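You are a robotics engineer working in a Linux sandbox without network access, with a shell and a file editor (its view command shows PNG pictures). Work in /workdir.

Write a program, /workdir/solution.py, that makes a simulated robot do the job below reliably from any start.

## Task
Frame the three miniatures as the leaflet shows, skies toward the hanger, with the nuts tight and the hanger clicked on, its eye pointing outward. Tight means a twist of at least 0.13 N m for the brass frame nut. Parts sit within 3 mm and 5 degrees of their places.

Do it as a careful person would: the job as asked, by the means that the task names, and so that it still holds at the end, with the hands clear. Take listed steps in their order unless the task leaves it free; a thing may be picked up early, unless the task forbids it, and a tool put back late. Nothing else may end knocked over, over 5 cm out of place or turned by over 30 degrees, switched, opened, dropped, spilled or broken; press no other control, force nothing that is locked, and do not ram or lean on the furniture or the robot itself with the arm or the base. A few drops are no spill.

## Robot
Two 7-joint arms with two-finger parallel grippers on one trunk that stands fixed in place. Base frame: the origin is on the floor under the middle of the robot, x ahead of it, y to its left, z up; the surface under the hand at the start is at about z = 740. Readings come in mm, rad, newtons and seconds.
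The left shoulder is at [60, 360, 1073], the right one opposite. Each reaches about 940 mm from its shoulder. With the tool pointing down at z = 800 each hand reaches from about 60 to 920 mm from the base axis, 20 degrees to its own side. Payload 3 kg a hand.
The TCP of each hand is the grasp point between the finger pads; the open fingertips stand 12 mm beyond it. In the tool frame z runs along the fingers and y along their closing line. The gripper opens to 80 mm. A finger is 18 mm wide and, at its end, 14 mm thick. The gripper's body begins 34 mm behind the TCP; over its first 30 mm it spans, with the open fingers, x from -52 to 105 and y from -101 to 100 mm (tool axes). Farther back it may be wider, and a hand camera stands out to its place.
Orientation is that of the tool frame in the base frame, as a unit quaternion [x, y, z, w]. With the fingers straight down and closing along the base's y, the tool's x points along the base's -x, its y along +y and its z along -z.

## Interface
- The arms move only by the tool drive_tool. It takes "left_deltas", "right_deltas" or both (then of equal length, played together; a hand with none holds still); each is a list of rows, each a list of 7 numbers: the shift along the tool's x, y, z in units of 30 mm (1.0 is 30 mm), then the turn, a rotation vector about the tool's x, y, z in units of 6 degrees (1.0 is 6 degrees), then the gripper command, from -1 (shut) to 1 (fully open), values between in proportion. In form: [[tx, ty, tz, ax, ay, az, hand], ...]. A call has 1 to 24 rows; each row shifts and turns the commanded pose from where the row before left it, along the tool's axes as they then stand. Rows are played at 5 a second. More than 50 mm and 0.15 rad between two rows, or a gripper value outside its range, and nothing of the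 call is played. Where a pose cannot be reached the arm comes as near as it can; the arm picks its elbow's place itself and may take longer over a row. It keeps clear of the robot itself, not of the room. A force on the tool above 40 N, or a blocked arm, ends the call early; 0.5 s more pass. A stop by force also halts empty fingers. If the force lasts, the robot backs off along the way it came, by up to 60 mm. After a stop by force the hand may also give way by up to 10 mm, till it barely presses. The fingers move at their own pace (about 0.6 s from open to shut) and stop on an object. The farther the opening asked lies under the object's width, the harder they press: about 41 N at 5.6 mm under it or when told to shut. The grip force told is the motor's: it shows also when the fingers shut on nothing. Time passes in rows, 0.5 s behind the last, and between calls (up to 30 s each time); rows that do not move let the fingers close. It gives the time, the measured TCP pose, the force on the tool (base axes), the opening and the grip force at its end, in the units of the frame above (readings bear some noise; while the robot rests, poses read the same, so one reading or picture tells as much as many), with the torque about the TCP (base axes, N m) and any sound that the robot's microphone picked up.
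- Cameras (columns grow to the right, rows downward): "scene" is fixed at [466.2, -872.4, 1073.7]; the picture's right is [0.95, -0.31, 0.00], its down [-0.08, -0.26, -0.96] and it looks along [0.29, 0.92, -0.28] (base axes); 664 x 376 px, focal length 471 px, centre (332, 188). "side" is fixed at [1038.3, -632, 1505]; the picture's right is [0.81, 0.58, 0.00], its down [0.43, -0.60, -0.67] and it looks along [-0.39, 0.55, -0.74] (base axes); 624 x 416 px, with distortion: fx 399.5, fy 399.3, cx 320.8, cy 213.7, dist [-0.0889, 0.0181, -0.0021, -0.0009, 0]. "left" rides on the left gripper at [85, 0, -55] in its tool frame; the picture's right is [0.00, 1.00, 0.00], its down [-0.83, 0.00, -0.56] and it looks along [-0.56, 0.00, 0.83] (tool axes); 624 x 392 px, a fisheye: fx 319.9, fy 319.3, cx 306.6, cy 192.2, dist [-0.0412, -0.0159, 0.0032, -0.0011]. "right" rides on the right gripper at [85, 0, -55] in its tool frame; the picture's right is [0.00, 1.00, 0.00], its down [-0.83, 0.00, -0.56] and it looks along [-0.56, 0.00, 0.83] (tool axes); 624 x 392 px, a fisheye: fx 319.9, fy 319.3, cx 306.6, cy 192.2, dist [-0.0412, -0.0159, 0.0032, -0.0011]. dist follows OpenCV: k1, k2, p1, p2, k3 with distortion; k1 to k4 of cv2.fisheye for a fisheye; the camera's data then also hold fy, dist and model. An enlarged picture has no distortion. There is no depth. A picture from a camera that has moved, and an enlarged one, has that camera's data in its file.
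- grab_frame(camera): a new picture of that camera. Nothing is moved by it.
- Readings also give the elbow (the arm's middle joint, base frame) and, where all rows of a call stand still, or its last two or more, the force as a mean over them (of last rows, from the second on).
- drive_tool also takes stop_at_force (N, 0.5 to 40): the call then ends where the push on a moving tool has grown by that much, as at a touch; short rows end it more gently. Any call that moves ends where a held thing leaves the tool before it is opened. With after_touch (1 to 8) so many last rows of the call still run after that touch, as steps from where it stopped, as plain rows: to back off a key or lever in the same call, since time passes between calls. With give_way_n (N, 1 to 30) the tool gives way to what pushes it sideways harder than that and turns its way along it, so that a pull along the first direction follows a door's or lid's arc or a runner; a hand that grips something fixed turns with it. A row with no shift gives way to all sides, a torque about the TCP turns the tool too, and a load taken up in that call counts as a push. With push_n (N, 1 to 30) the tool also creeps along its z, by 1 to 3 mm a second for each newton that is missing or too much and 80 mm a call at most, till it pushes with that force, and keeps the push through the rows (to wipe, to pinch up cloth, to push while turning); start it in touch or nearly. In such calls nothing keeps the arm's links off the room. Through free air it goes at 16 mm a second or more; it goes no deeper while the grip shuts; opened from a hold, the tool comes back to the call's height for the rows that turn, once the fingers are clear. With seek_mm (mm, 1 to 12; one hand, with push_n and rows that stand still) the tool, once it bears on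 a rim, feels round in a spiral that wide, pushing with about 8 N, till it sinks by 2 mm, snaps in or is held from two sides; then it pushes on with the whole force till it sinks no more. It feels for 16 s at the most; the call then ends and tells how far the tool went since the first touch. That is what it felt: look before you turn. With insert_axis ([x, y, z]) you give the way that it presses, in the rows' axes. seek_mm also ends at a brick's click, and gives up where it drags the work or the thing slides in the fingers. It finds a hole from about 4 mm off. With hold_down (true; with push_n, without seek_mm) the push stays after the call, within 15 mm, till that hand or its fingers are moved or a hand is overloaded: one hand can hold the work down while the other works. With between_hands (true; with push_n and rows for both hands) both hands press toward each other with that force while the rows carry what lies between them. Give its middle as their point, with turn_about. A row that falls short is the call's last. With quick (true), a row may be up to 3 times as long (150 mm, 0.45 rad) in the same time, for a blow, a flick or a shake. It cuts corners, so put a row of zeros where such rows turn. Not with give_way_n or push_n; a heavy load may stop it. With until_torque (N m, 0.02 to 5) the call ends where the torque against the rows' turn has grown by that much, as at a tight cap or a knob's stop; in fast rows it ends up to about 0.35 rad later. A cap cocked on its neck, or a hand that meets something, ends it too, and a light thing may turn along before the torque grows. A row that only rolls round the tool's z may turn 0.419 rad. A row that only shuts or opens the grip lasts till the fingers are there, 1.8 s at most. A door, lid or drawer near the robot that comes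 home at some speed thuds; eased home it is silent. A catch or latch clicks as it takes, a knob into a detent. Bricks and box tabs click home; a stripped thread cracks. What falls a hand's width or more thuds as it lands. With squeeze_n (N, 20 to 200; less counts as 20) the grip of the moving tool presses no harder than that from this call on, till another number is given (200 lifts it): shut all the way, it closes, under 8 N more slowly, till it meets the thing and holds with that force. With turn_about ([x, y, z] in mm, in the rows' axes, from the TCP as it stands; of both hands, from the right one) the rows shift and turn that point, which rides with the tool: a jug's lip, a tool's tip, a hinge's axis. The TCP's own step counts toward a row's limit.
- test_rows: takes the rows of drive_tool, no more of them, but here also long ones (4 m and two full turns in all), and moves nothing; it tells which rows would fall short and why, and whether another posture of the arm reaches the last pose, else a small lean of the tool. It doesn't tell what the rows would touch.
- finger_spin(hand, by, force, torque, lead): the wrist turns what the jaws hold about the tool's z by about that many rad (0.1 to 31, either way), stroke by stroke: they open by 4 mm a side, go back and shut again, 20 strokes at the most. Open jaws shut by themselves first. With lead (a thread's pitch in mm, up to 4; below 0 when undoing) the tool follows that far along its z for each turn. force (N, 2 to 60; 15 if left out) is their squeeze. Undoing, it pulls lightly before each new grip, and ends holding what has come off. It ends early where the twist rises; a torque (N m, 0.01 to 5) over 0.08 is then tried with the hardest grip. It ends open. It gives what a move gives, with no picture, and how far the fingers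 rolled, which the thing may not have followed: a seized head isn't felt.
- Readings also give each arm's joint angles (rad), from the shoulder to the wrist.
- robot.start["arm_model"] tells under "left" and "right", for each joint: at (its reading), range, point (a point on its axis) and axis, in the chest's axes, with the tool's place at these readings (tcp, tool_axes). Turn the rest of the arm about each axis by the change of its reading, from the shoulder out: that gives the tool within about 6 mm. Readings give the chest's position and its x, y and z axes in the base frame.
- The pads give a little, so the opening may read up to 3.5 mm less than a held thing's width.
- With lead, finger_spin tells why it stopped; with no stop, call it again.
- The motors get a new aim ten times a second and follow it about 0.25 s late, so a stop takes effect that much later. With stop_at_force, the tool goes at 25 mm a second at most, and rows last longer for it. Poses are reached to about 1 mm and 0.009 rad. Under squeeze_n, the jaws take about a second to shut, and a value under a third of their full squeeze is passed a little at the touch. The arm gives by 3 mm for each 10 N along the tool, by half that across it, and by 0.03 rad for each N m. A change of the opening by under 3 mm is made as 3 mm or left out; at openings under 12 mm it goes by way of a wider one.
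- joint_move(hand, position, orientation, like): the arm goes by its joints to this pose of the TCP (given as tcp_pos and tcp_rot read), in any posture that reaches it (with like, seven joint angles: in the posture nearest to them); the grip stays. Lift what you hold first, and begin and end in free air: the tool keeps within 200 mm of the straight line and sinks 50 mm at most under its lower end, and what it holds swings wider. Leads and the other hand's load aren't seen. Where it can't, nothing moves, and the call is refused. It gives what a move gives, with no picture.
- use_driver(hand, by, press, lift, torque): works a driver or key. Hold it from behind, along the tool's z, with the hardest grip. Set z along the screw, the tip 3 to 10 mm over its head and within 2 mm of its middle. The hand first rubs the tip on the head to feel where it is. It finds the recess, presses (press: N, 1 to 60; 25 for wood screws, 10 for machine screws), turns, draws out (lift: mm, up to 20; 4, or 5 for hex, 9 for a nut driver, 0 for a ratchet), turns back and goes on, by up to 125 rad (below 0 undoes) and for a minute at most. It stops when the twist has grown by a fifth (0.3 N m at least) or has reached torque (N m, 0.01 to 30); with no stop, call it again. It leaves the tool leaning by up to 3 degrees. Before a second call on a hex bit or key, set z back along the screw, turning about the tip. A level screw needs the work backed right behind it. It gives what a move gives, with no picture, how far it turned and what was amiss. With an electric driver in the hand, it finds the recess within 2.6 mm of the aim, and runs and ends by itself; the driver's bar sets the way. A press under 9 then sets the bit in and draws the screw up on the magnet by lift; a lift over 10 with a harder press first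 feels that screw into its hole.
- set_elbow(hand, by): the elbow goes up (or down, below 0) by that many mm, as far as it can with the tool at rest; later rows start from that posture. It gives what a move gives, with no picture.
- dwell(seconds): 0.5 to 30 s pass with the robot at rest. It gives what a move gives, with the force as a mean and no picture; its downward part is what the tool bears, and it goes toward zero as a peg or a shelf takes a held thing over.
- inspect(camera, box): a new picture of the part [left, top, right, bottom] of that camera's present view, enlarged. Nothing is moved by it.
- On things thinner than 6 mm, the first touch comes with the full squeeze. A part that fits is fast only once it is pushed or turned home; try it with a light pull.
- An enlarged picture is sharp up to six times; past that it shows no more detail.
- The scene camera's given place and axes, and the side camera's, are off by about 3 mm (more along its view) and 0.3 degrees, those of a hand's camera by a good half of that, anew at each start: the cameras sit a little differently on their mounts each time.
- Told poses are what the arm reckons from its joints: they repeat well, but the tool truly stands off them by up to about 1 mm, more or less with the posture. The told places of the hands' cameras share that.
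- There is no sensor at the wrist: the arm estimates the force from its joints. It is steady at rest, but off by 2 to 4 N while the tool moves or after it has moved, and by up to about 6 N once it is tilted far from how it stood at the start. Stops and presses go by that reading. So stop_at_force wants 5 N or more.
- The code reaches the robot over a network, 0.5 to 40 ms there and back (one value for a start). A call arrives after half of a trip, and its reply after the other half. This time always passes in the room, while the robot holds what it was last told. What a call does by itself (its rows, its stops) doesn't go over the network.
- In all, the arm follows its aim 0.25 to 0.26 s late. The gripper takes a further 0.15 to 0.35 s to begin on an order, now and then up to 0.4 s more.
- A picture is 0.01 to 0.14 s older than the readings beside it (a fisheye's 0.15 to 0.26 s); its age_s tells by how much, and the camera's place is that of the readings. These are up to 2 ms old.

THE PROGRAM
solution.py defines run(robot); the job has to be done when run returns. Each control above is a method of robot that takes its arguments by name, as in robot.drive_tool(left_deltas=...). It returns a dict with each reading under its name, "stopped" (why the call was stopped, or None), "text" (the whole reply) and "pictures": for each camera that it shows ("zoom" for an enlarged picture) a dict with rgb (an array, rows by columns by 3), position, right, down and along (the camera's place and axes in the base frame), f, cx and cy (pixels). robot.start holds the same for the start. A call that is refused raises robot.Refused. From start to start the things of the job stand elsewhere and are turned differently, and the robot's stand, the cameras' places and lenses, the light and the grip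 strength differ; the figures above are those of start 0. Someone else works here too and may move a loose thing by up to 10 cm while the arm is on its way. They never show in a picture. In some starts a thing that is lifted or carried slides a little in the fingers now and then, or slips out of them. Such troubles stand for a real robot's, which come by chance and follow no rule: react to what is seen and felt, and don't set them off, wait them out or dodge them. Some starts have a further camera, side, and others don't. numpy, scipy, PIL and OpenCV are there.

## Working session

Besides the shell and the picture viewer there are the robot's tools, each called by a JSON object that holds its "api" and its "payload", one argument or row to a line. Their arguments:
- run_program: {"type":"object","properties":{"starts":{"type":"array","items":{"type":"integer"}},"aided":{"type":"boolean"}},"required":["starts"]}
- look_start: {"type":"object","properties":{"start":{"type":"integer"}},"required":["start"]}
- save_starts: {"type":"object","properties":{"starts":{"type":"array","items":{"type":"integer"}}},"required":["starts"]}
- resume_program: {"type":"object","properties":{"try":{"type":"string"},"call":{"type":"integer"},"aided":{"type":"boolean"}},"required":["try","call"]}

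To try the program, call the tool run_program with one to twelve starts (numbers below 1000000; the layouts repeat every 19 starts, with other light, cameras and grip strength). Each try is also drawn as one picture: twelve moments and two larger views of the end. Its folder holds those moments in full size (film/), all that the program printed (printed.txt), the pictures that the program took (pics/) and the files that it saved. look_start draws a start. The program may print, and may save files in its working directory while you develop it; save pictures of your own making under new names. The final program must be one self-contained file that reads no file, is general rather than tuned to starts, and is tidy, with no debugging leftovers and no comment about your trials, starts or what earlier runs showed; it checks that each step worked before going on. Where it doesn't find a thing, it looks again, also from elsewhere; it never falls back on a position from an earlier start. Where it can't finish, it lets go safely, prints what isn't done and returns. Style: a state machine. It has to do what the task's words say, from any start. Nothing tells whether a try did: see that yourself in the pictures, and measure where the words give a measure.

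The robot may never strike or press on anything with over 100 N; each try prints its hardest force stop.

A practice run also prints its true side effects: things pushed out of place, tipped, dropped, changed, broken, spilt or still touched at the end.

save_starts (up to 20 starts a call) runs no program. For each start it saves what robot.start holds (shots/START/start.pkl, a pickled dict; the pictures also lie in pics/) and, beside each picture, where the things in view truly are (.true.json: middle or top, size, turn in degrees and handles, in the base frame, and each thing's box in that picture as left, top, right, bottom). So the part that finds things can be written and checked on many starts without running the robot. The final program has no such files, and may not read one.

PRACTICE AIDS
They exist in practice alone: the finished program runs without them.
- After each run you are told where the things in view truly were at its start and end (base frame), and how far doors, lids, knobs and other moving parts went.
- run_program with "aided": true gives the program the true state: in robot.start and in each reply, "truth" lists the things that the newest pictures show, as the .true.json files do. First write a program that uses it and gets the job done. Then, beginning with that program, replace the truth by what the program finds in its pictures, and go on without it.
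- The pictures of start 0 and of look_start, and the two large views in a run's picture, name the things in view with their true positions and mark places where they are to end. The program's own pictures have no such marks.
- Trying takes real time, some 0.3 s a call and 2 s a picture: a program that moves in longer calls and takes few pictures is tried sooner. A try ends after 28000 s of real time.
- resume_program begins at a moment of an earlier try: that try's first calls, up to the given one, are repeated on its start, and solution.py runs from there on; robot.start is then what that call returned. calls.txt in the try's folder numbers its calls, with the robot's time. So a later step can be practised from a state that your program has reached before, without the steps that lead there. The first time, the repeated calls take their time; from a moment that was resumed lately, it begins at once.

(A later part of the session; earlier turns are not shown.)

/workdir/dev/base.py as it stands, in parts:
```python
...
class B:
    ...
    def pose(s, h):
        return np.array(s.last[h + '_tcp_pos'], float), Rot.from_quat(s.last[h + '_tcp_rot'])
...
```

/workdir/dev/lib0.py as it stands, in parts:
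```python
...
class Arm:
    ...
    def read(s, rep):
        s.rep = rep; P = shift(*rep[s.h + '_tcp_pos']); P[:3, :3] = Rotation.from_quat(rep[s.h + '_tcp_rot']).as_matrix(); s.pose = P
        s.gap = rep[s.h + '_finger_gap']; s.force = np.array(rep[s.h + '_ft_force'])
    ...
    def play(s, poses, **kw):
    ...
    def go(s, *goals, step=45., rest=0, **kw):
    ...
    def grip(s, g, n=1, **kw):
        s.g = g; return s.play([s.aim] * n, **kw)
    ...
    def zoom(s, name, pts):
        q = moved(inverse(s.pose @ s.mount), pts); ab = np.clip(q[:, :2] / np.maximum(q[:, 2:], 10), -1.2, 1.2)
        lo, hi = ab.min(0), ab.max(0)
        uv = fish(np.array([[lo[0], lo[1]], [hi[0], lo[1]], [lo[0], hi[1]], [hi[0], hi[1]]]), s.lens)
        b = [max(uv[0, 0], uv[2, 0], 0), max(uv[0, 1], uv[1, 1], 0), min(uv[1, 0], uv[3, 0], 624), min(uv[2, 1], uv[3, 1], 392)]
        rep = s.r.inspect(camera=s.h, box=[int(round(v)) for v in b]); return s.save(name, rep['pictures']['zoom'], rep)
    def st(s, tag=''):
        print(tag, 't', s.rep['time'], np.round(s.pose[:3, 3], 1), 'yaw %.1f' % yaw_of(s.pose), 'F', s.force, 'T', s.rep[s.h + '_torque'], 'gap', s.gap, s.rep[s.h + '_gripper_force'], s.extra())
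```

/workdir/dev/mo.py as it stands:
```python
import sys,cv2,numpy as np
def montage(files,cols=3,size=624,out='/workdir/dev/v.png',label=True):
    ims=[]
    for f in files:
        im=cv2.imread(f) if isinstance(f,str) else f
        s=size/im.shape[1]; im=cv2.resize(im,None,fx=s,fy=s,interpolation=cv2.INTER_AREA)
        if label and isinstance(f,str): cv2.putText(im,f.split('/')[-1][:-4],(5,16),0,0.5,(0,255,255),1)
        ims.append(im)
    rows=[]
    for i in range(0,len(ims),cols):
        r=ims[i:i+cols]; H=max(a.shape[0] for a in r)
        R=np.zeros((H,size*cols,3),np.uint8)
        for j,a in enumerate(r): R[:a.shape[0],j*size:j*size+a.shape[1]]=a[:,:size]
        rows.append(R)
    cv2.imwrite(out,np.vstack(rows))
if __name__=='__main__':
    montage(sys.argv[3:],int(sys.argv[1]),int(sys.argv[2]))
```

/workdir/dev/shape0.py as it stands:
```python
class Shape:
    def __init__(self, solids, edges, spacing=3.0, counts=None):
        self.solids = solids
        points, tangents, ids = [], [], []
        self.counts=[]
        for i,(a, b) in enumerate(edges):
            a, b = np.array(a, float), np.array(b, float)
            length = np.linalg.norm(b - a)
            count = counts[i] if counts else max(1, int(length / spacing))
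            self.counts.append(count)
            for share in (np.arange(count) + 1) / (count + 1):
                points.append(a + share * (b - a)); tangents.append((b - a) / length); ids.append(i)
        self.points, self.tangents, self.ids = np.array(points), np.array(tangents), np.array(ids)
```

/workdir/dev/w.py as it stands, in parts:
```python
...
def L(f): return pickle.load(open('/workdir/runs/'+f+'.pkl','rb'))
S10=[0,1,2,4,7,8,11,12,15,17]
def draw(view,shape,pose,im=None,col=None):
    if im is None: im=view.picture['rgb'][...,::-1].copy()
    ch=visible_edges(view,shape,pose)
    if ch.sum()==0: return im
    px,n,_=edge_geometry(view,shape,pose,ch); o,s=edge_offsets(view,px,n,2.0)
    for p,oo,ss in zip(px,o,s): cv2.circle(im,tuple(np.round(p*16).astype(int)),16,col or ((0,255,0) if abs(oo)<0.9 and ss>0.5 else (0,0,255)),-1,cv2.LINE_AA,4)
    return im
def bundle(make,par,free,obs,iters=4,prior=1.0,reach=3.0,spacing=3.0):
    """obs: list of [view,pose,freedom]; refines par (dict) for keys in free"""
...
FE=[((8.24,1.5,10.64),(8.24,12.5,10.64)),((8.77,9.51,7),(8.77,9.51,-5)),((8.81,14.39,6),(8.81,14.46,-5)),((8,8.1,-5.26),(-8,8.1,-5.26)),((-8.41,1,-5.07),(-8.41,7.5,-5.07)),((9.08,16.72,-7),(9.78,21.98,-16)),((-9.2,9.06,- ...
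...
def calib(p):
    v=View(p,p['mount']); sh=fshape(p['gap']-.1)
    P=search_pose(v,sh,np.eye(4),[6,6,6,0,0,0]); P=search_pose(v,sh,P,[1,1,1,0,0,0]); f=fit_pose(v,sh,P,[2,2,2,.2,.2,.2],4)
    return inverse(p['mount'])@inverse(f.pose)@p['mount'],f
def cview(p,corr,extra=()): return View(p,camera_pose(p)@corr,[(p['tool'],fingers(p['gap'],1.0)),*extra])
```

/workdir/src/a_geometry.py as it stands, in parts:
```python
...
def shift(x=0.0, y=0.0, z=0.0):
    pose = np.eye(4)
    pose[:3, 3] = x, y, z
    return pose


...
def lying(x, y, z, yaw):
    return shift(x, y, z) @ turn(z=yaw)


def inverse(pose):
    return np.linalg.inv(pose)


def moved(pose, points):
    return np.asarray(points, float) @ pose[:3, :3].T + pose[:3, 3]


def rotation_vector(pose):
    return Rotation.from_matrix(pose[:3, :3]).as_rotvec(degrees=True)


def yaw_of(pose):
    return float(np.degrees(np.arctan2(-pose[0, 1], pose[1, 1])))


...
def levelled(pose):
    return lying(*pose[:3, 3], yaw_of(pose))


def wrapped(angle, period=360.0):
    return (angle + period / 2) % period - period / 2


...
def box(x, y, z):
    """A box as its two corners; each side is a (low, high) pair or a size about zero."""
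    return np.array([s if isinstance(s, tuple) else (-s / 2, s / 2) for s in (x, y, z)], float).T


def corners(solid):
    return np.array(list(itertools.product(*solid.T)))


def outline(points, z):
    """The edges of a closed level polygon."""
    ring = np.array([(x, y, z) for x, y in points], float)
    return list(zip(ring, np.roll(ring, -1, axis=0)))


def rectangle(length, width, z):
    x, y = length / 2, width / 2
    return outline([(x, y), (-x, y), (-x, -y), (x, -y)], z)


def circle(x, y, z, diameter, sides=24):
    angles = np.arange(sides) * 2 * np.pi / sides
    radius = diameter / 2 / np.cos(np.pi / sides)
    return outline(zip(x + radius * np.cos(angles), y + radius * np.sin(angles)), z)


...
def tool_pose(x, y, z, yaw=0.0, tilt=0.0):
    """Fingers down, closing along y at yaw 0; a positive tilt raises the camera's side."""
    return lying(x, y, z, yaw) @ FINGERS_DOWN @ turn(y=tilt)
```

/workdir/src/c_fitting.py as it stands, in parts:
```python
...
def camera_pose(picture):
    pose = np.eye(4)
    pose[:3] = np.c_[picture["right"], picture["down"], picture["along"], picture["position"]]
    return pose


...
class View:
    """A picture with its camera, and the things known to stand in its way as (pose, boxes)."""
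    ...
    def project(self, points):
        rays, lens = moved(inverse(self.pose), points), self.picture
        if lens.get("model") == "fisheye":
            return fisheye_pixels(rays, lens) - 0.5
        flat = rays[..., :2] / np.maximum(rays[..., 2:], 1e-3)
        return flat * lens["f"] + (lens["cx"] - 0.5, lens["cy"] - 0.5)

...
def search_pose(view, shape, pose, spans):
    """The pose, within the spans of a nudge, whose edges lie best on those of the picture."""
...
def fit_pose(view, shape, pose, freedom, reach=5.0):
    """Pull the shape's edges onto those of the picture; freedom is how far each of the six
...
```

View /workdir/dev/v.png

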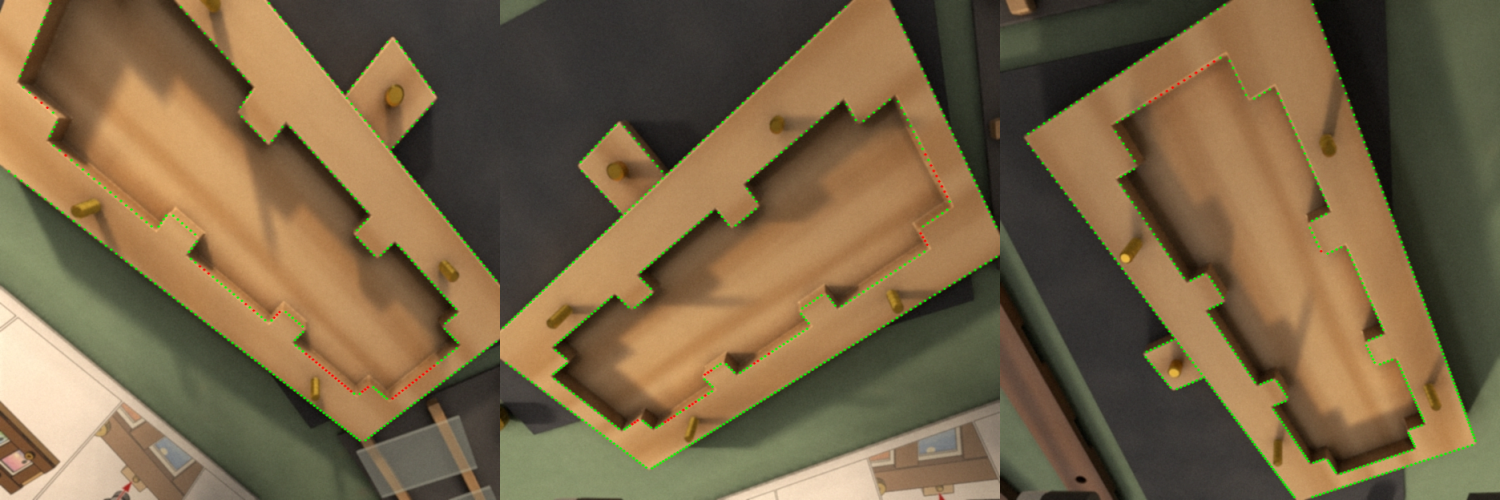

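```bash
cd /workdir/dev && cat > g5.py <<'E'
from w import *
C=pickle.load(open('corr.pkl','rb'))
def flat(p): return [box(p['L'],p['W'],(0,p['H']))],rectangle(p['L'],p['W'],p['H'])+rectangle(p['L'],p['W'],0)
def spacer(p):
    L_,W,H,l,w=p['L']/2,p['W']/2,p['H'],p['l']/2,p['w']/2
    return [box((l,L_),2*W,(0,H)),box((-L_,-l),2*W,(0,H)),box(2*L_,(w,W),(0,H)),box(2*L_,(-W,-w),(0,H))],sum([rectangle(a,b,z) for a,b in((p['L'],p['W']),(p['l'],p['w'])) for z in (0,H)],[])
def bar(p):
    s=[box(p['kl'],p['kw'],(0,p['z1'])),box(p['L'],p['W'],(p['z1'],p['z2'])),box(p['l'],p['W'],(p['z1'],p['H']))]
    e=rectangle(p['kl'],p['kw'],0)+rectangle(p['L'],p['W'],p['z1'])+rectangle(p['l'],p['W'],p['H'])
    for g in (-1,1): e+=outline([(g*p['l']/2,p['W']/2),(g*p['L']/2,p['W']/2),(g*p['L']/2,-p['W']/2),(g*p['l']/2,-p['W']/2)],p['z2'])
    return s,e
def rail(p):
    e=rectangle(p['L'],p['W'],p['H'])+circle(p['h'],0,p['H'],p['d'],12)+circle(-p['h'],0,p['H'],p['d'],12)
    e+=[((x-22,g*p['W']/2,0),(x+22,g*p['W']/2,0)) for x in (-76,0,76) for g in (-1,1)]
    return [box(p['L'],p['W'],(0,p['H']))],e
ims=[]
for name,mk,par,h,z,off in [('pane',flat,dict(L=80,W=56,H=3),'left',752,90),('miniature',flat,dict(L=80,W=56,H=5),'left',752,90),('spacer',spacer,dict(L=80,W=56,H=4,l=66,w=42),'left',752,90),('bar',bar,dict(L=132,W=26,H=17,l=71,z1=7,z2=12,kl=56,kw=18),'right',740,90),('rail',rail,dict(L=274,W=30,H=10,h=76,d=8),'right',740,0)]:
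    obs=[]; sh=Shape(*mk(par))
    for s in S10:
        p=L(f'006_start{s}/cl_{name}'); v=cview(p,C[s,h])
        t=min([t for t in L(f'006_start{s}/truth') if t['name'].endswith(name)],key=lambda t:np.hypot(*(t['centre'][:2]-p['tool'][:2,3])))
        F=lying(*t['centre'][:2],z+.7,t['yaw']+off)
        P=search_pose(v,sh,F,[2.5,2.5,2,0,0,1.2]); P=search_pose(v,sh,P,[.7,.7,.7,0,0,.4])
        obs.append([v,P,[3,3,3,.2,.2,2]])
    print(name); sh=bundle(mk,par,[k for k in par if k!=('L' if name in('rail','bar') else 'W')],obs,iters=6,prior=2,reach=5,spacing=2)
    print([round(float(o[3].pose[2,3]-z),1) for o in obs],[round(o[3].support,2) for o in obs])
    o=min(obs,key=lambda o:o[3].support); ims.append(draw(o[0],sh,o[3].pose))
montage(ims,3,560)
def bp(v,uv,z):
    p=v.picture; d=np.array([v.pose[:3,:3]@[(a+.5-p['cx'])/p['f'],(b+.5-p['cy'])/p['f'],1] for a,b in uv]); return v.eye+d*((z-v.eye[2])/d[:,2])[:,None]
p=L('003_start0/nutA'); v=View(p,camera_pose(p)@C[0,'right'])
for z in (752,754): print(bp(v,[(152,345),(396,345),(146,345),(402,345),(232,348),(315,348),(274,431),(274,261)],z)[:,:2].ravel())
for z in (742,744): print(bp(v,[(274,180)],z))
p=L('003_start0/hangA'); v=View(p,camera_pose(p)@C[0,'right'])
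for z in (750,752): print(bp(v,[(193,340),(347,340),(272,399),(272,284)],z)[:,:2].ravel())
print(bp(v,[(272,224),(418,228)],740.5)); print(bp(v,[(344,300),(501,300),(362,305),(473,305),(418,237),(418,366)],743.5)[:,:2].ravel())
E
time python3 g5.py
```

```text
pane
{'L': 76.13, 'H': 1.04}
support 0.8 0.66
[-0.1, 0.0, -1.0, -0.2, -0.2, -0.2, 0.3, -0.4, -0.2, 0.4] [0.84, 0.93, 0.76, 0.83, 0.66, 0.81, 0.81, 0.74, 0.84, 0.81]
miniature
{'L': 79.85, 'H': 4.49}
support 0.99 0.98
[0.1, -0.6, -1.0, -0.1, -0.5, -0.3, 0.1, 0.1, -0.4, -0.1] [0.99, 0.98, 0.99, 0.98, 0.98, 0.99, 0.99, 0.99, 0.99, 0.99]
spacer
{'L': 80.94, 'H': 0.29, 'l': 62.01, 'w': 41.81}
support 0.55 0.51
[1.7, 2.0, 1.5, 1.3, 2.1, 2.3, 1.8, 1.5, 1.3, 2.8] [0.58, 0.51, 0.56, 0.53, 0.53, 0.56, 0.57, 0.56, 0.51, 0.63]
bar
{'W': 21.06, 'H': 32.6, 'l': 75.19, 'z1': -17.26, 'z2': -17.14, 'kl': 56.0, 'kw': 18.0}
support 0.39 0.13
[-0.5, -7.3, -1.8, -2.6, -3.6, -0.4, 1.5, -2.6, -3.2, -2.8] [0.13, 0.42, 0.45, 0.42, 0.48, 0.32, 0.35, 0.4, 0.55, 0.42]
rail
{'W': 30.01, 'H': 9.53, 'h': 76.23, 'd': 7.55}
support 0.99 0.96
[-0.4, -0.1, 0.8, -1.0, -0.7, -1.0, -1.1, -0.8, -0.8, -0.6] [1.0, 0.97, 0.99, 0.99, 0.98, 0.99, 0.96, 1.0, 1.0, 0.98]
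[ 550.87 -225.54  550.78 -205.83  550.88 -226.03  550.78 -205.35  551.19 -219.08  551.16 -212.37  561.16 -215.76  541.49 -215.61]
[ 548.73 -225.3   548.64 -205.98  548.73 -225.77  548.63 -205.51  549.04 -218.97  549.01 -212.39  558.81 -215.71  539.53 -215.57]
[[ 542.04 -215.77  742.  ]]
[[ 540.25 -215.73  744.  ]]
[ 536.8  -353.66  536.77 -335.55  546.37 -344.53  528.34 -344.22]
[ 535.01 -353.39  534.98 -335.63  544.39 -344.44  526.71 -344.14]
[[ 526.84 -344.47  740.5 ]
 [ 527.4  -326.96  740.5 ]]
[ 536.1  -335.76  536.07 -316.6   536.89 -333.54  536.87 -319.96  526.51 -327.24  546.97 -326.15]
real	0m20.555s
user	0m12.282s
sys	0m9.234s
```

View /workdir/dev/v.png

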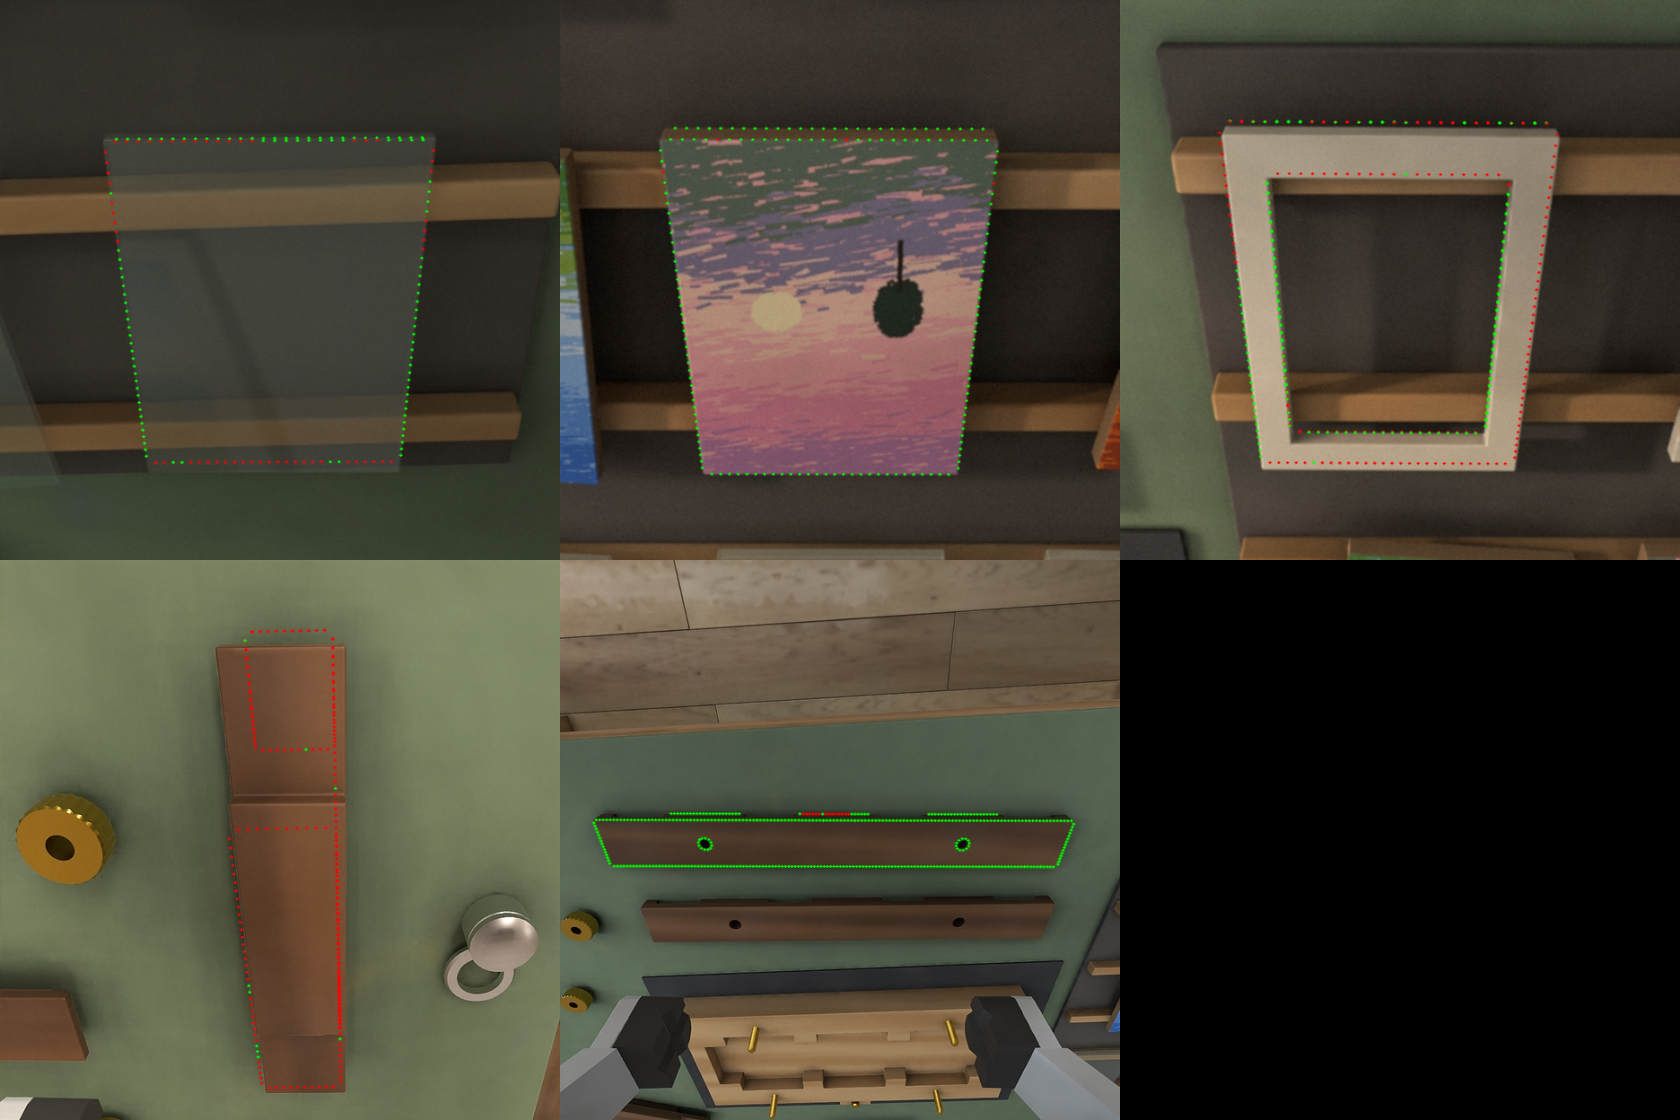

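```bash
cd /workdir/dev && cat > g6.py <<'E'
exec(open('g5.py').read().split('ims=[]')[0])
ims=[]
for name,mk,par,h,z,off,free in [('pane',flat,dict(L=80,W=56,H=3),'left',752,90,['H']),('spacer',spacer,dict(L=80,W=56,H=4,l=62,w=42),'left',752,90,['l','w','H']),('bar',bar,dict(L=132,W=26,H=17,l=70.5,z1=7,z2=12,kl=56,kw=18),'right',740,90,['l','W','z2'])]:
    obs=[]; sh=Shape(*mk(par))
    for s in S10:
        p=L(f'006_start{s}/cl_{name}'); v=cview(p,C[s,h])
        t=min([t for t in L(f'006_start{s}/truth') if t['name'].endswith(name)],key=lambda t:np.hypot(*(t['centre'][:2]-p['tool'][:2,3])))
        F=lying(*t['centre'][:2],z-.3,t['yaw']+off)
        P=search_pose(v,sh,F,[2.5,2.5,1,0,0,1.2]); P=search_pose(v,sh,P,[.7,.7,.7,0,0,.4])
        obs.append([v,P,[3,3,3,.2,.2,2]])
    print(name); sh=bundle(mk,par,free,obs,iters=6,prior=.5,reach=3,spacing=2)
    print([round(float(o[3].pose[2,3]-z),1) for o in obs],[round(o[3].support,2) for o in obs])
    o=min(obs,key=lambda o:o[3].support); ims.append(draw(o[0],sh,o[3].pose))
montage(ims,3,500)
E
time python3 g6.py
```

```text
pane
{'H': 2.08}
support 0.98 0.96
[-0.4, -0.3, -1.3, -0.5, -0.7, -0.5, 0.0, -0.7, -0.5, 0.0] [0.97, 1.0, 0.98, 0.96, 0.98, 0.97, 0.98, 0.98, 0.98, 0.98]
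spacer
{'l': 62.5, 'w': 42.04, 'H': 3.5}
support 0.82 0.75
[-0.5, -0.5, -1.1, -0.9, -0.7, -0.5, -0.6, -0.5, -0.9, -0.4] [0.82, 0.75, 0.85, 0.8, 0.86, 0.84, 0.81, 0.82, 0.85, 0.84]
bar
{'l': 70.6, 'W': 26.1, 'z2': 11.87}
support 0.91 0.78
[-1.6, -2.1, -0.1, -1.8, -1.4, -1.5, -2.0, -1.6, -1.5, -1.0] [0.9, 0.87, 0.93, 0.93, 0.96, 0.96, 0.78, 0.95, 0.93, 0.88]
real	0m12.396s
user	0m10.980s
sys	0m2.072s
```

View /workdir/dev/v.png

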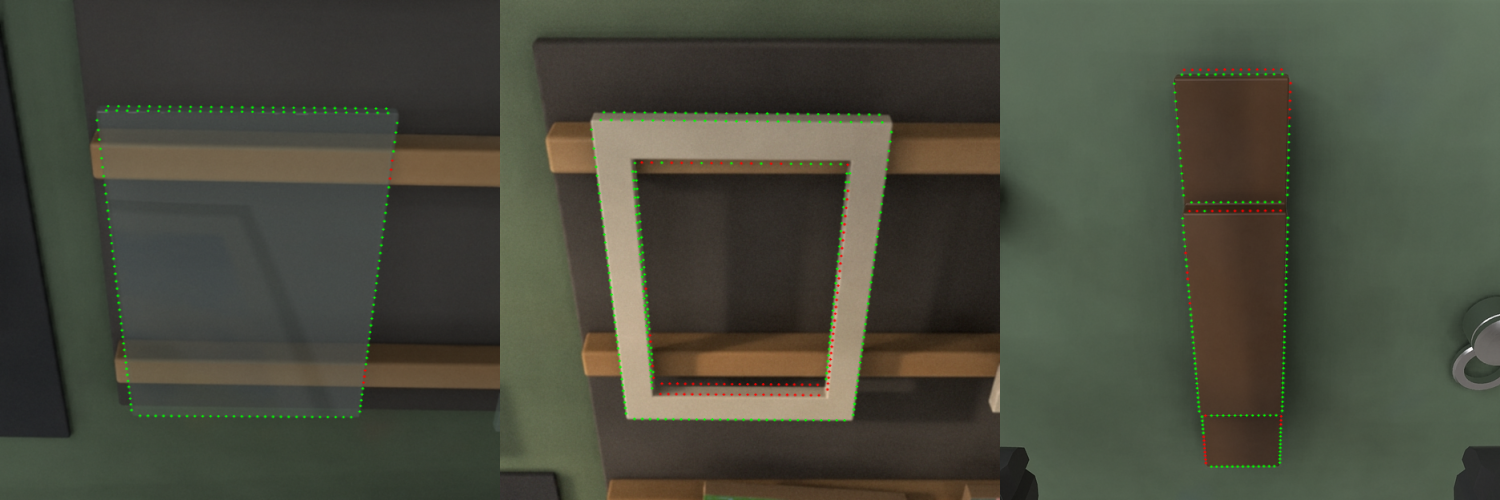

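```bash
cd /workdir
cat > dev/e6.py <<'E'
np.set_printoptions(precision=2,suppress=True,linewidth=170)
def flat(H): return Shape([box(80,56,(0,H))],rectangle(80,56,H)+rectangle(80,56,0),2)
def spacer():
    L_,W,H,l,w=40,28,4,32,21
    return Shape([box((l,L_),2*W,(0,H)),box((-L_,-l),2*W,(0,H)),box(2*L_,(w,W),(0,H)),box(2*L_,(-W,-w),(0,H))],sum([rectangle(a,b,z) for a,b in((80,56),(64,42)) for z in (0,H)],[]),2)
def bar():
    p=dict(L=132,W=26,H=16.6,l=70.6,z1=6.6,z2=11.5,kl=56,kw=18)
    s=[box(p['kl'],p['kw'],(0,p['z1'])),box(p['L'],p['W'],(p['z1'],p['z2'])),box(p['l'],p['W'],(p['z1'],p['H']))]
    e=rectangle(p['L'],p['W'],p['z1'])+rectangle(p['l'],p['W'],p['H'])
    for g in (-1,1): e+=outline([(g*p['l']/2,p['W']/2),(g*p['L']/2,p['W']/2),(g*p['L']/2,-p['W']/2),(g*p['l']/2,-p['W']/2)],p['z2'])
    return Shape(s,e,2)
def rail():
    e=rectangle(274,30,10)+circle(76,0,10,7.6,12)+circle(-76,0,10,7.6,12)
    e+=[((x-22,g*15,0),(x+22,g*15,0)) for x in (-76,0,76) for g in (-1,1)]
    return Shape([box(274,30,(0,10))],e,2)
def frame():
    T=20.4; a,c,w,e=40.75,28.6,28.75,123.35
    half=[(c,-e)]
    for m in (-76,0,76): half+=[(c,m-w),(a,m-w),(a,m+w),(c,m+w)]
    half+=[(c,e)]
    edges=outline(half+[(-x,-y) for x,y in half],T)+rectangle(132,274,T)+rectangle(132,274,0)
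    edges+=outline([(66,-16),(96,-16),(96,16),(66,16)],8.2)[:3]
    return Shape([box(132,274,(0,T)),box((66,96),32,(0,8.2))],edges)
SH=dict(miniature=flat(5),spacer=spacer(),pane=flat(3),bar=bar(),rail=rail()); FR=frame()
def look(a,name,pts,extra=()):
    return cview(a.zoom(name,pts),a.corr,extra)
def loc(v,sh,P,spans,free):
    P=search_pose(v,sh,P,spans); P=search_pose(v,sh,P,np.array(spans)/4); return fit_pose(v,sh,P,free,3)
def side(robot,name,P,rad):
    c=robot.start['pictures']['scene']; q=moved(inverse(camera_pose(c)),P); u=q[:2]/q[2]*c['f']+[c['cx'],c['cy']]; r=rad/q[2]*c['f']
    p=robot.inspect(camera='scene',box=[int(v) for v in (u[0]-r*1.7,u[1]-r,u[0]+r*1.7,u[1]+r)])['pictures']['zoom']
    cv2.imwrite(name+'.png',p['rgb'][...,::-1]); pickle.dump(p,open(name+'.pkl','wb'))
def settle(a,G,tol=.25):
    bias=np.zeros(3)
    for i in range(6):
        A=shift(*bias)@G
        a.go(*( [shift(0,0,6)@A] if i==0 else [shift(0,3,5)@A]*2),shift(0,0,2)@A,A,rest=2)
        e=a.pose[:3,3]-G[:3,3]
        if np.hypot(*e[:2])<tol: break
        bias[:2]-=e[:2]*.8
    print('  settle',i,e,round(wrapped(yaw_of(a.pose)-yaw_of(G)),2))
def run(robot):
    Lf, Rt = Arm(robot, 'left'), Arm(robot, 'right')
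    T = robot.start['truth']
    fr = [t for t in T if t['name'] == 'frame back'][0]
    F = lying(*fr['centre'][:2], 742, fr['yaw'] + 90) @ shift(-15)
    for a,sg in ((Lf,1),(Rt,-1)):
        a.go(tool_pose(450,sg*520,1000)); a.corr,f=calib(a.zoom('fin'+a.h,moved(a.pose, corners(box(20, 120, (-25, 14)))))); print(f.pose[:3,3],f.support)
    Rt.go(tool_pose(600,-400,800),tool_pose(600,-400,760),rest=2); Rt.st('pre'); Rt.go(tool_pose(600,-400,745),step=1,stop_at_force=6); Rt.st('touch'); Rt.go(tool_pose(600,-400,800),tool_pose(450,-520,1000))
    jobs=[]
    for nm,y in (('blue noon miniature',0),('pink dawn miniature',76),('orange dusk miniature',-76)): jobs.append((Lf,[t for t in T if t['name']==nm][0],shift(0,y,8.2),11.8,56))
    for nm,z,tz in (('cream spacer',13.2,9.5),('clear pane',17.2,8.5)):
        for t,y in zip([t for t in T if t['name']==nm],(76,0,-76)): jobs.append((Lf,t,shift(0,y,z),tz,56))
    for t,y in zip([t for t in T if t['name'].endswith('bar')],(114,38,-38,-114)): jobs.append((Rt,t,shift(0,y,13.8),19.5,26))
    for t,x in zip([t for t in T if t['name'].endswith('rail')],(51,-51)): jobs.append((Rt,t,lying(x,0,20.4,90),13.5,30))
    placed=[]
    for k,(a,t,seat,tz,w) in enumerate(jobs):
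        nm=t['name'].split()[-1]; sh=SH[nm]; print('==',k,nm)
        yaw=wrapped(t['yaw']+90,180)+(90 if nm=='rail' else 0)
        P=lying(*t['centre'][:2],t['foot_top_z'][0],yaw); G=tool_pose(0,0,tz)
        a.g=80.; a.go(shift(z=110)@P@G,shift(z=110 if nm=='rail' else 55)@P@G,rest=2)
        v=look(a,f'{k}a',moved(P,corners(np.array([sh.points.min(0)-15,sh.points.max(0)+15]))))
        tt=min([x for x in v.picture['truth'] if x['name']==t['name']],key=lambda x:np.hypot(*np.subtract(x['centre'],t['centre'])[:2]))
        if tt['centre']!=t['centre']:
            print('MOVED',t,tt); t=tt; P=lying(*t['centre'][:2],t['foot_top_z'][0],wrapped(t['yaw']+90,180)+(90 if nm=='rail' else 0)); a.go(shift(z=80)@P@G,rest=2); v=look(a,f'{k}a',moved(P,corners(np.array([sh.points.min(0)-15,sh.points.max(0)+15]))))
        f=loc(v,sh,P,[3,3,2,0,0,1.5],[3,3,2,.2,.2,2]); print(' part',(inverse(P)@f.pose)[:3,3],f.support); P=levelled(f.pose)
        a.g=w+7; a.go(shift(z=20)@P@G,rest=3); a.go(P@G,step=5,rest=1,stop_at_force=8); a.st(' down')
        a.grip(0,2,squeeze_n=30); a.st(' shut'); H=inverse(a.pose)@P; H[1,3]=0
        a.go(shift(z=8)@a.aim,shift(z=50)@a.aim,step=20); a.st(' lift')
        a.go(shift(z=45)@F@seat@G,step=35,rest=2); a.st(' over')
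        v=look(a,f'{k}b',np.r_[moved(a.pose@H,corners(box(100,70,(0,5)))),moved(F@seat,corners(box(150,150,(0,5))))])
        h=loc(v,sh,a.pose@H,[2,1,2,0,2,1],[2,1,2,1,2,1]); D=inverse(a.pose@H)@h.pose; print(' held',D[:3,3],rotation_vector(D),round(h.support,2),h.spread)
        v.blockers+=[(h.pose,[s+[[-1],[1]] for s in sh.solids])]+[(F@s,[b+[[-.5],[.5]] for b in q.solids]) for s,q in placed]
        f=loc(v,FR,F,[3,3,2,0,0,1],[3,3,2,.3,.3,1]); D=inverse(F)@f.pose; print(' frame',D[:3,3],rotation_vector(D),round(f.support,2),f.spread)
        H=inverse(a.pose)@h.pose; goal=f.pose@seat@inverse(H)
        up={'miniature':15,'spacer':10,'pane':6,'bar':9.5,'rail':25}[nm]
        settle(a,shift(z=up)@goal); a.st(' hover')
        v=look(a,f'{k}c',np.r_[moved(a.pose@H,corners(box(100,70,(0,5)))),moved(F@seat,corners(box(140,140,(0,5))))])
        a.go(shift(z=-up-2)@a.aim,step=1.5,stop_at_force=6); a.st(' lowered'); print('  above goal',a.pose[:3,3]-goal[:3,3])
        if k in (0,9,13): side(robot,f'side{k}',a.pose[:3,3],40)
        if a.pose[2,3]-goal[2,3]>1.8:
            a.play([a.aim]*2,push_n=6,seek_mm=3); a.aim=a.pose.copy(); a.st(' seek'); print('  above goal',a.pose[:3,3]-goal[:3,3])
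        a.grip(w+6,2); a.st(' open'); a.go(shift(z=5)@a.aim,shift(z=15)@a.aim,shift(z=70)@a.aim,rest=2)
        v=look(a,f'{k}d',moved(F@seat,corners(box(150,150,(0,5)))))
        if nm in('bar','rail'): placed.append((seat,sh))
        if k==8: a.go(shift(z=50)@a.aim,tool_pose(450,520,1000))
    a=Rt; a.g=80.
    for nm,(x,y) in (('nut',(545,-185)),('hanger',(660,-232))):
        for yaw in (0,90,180):
            a.go(tool_pose(x,y,850,yaw),tool_pose(x,y,810,yaw),rest=2); look(a,f'{nm}{yaw}',corners(box(70,70,10))+[x,y,745])
        side(robot,'side'+nm,np.array([x,y,745]),35)
    for nm,p in (('stud',(-51,-76,40)),('peg',(81,0,20))):
        x,y,z=moved(F,p)
        for yaw in (0,90,180):
            a.go(tool_pose(x,y,860,yaw),tool_pose(x,y,z+55,yaw),rest=2); look(a,f'{nm}{yaw}',corners(box(50,50,20))+[x,y,z])
        side(robot,'side'+nm,np.array([x,y,z]),25)
E
cat > dev/mk6.sh <<'E'
cd /workdir; (cat src/a_geometry.py dev/shape0.py src/c_fitting.py dev/lib0.py; sed -n '/^def fingers/,$p' dev/w.py; cat "$@") > solution.py
E
sh dev/mk6.sh dev/e6.py; cd dev; python3 - <<'E'
from w import *
p=L('006_start15/sv_right0'); v=View(p,camera_pose(p))
X,Y=np.meshgrid(np.arange(300,950,1.),np.arange(-600,0,1.)); P=np.c_[X.ravel(),Y.ravel(),X.ravel()*0+752]; uv=v.project(P)
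for q in [(358,133),(391,192),(437,208),(326,231),(375,273)]: print(P[np.linalg.norm(uv-q,axis=1).argmin()])
E
```

```text
[ 442. -264.  752.]
[ 522. -214.  752.]
[ 547. -140.  752.]
[ 581. -303.  752.]
[ 655. -224.  752.]
```

```bash
cd /workdir && sed -i "s/('nut',(545,-185)),('hanger',(660,-232))/('nut',(581,-303)),('hanger',(655,-230))/" dev/e6.py && sh dev/mk6.sh dev/e6.py
```

```text
(no output)
```

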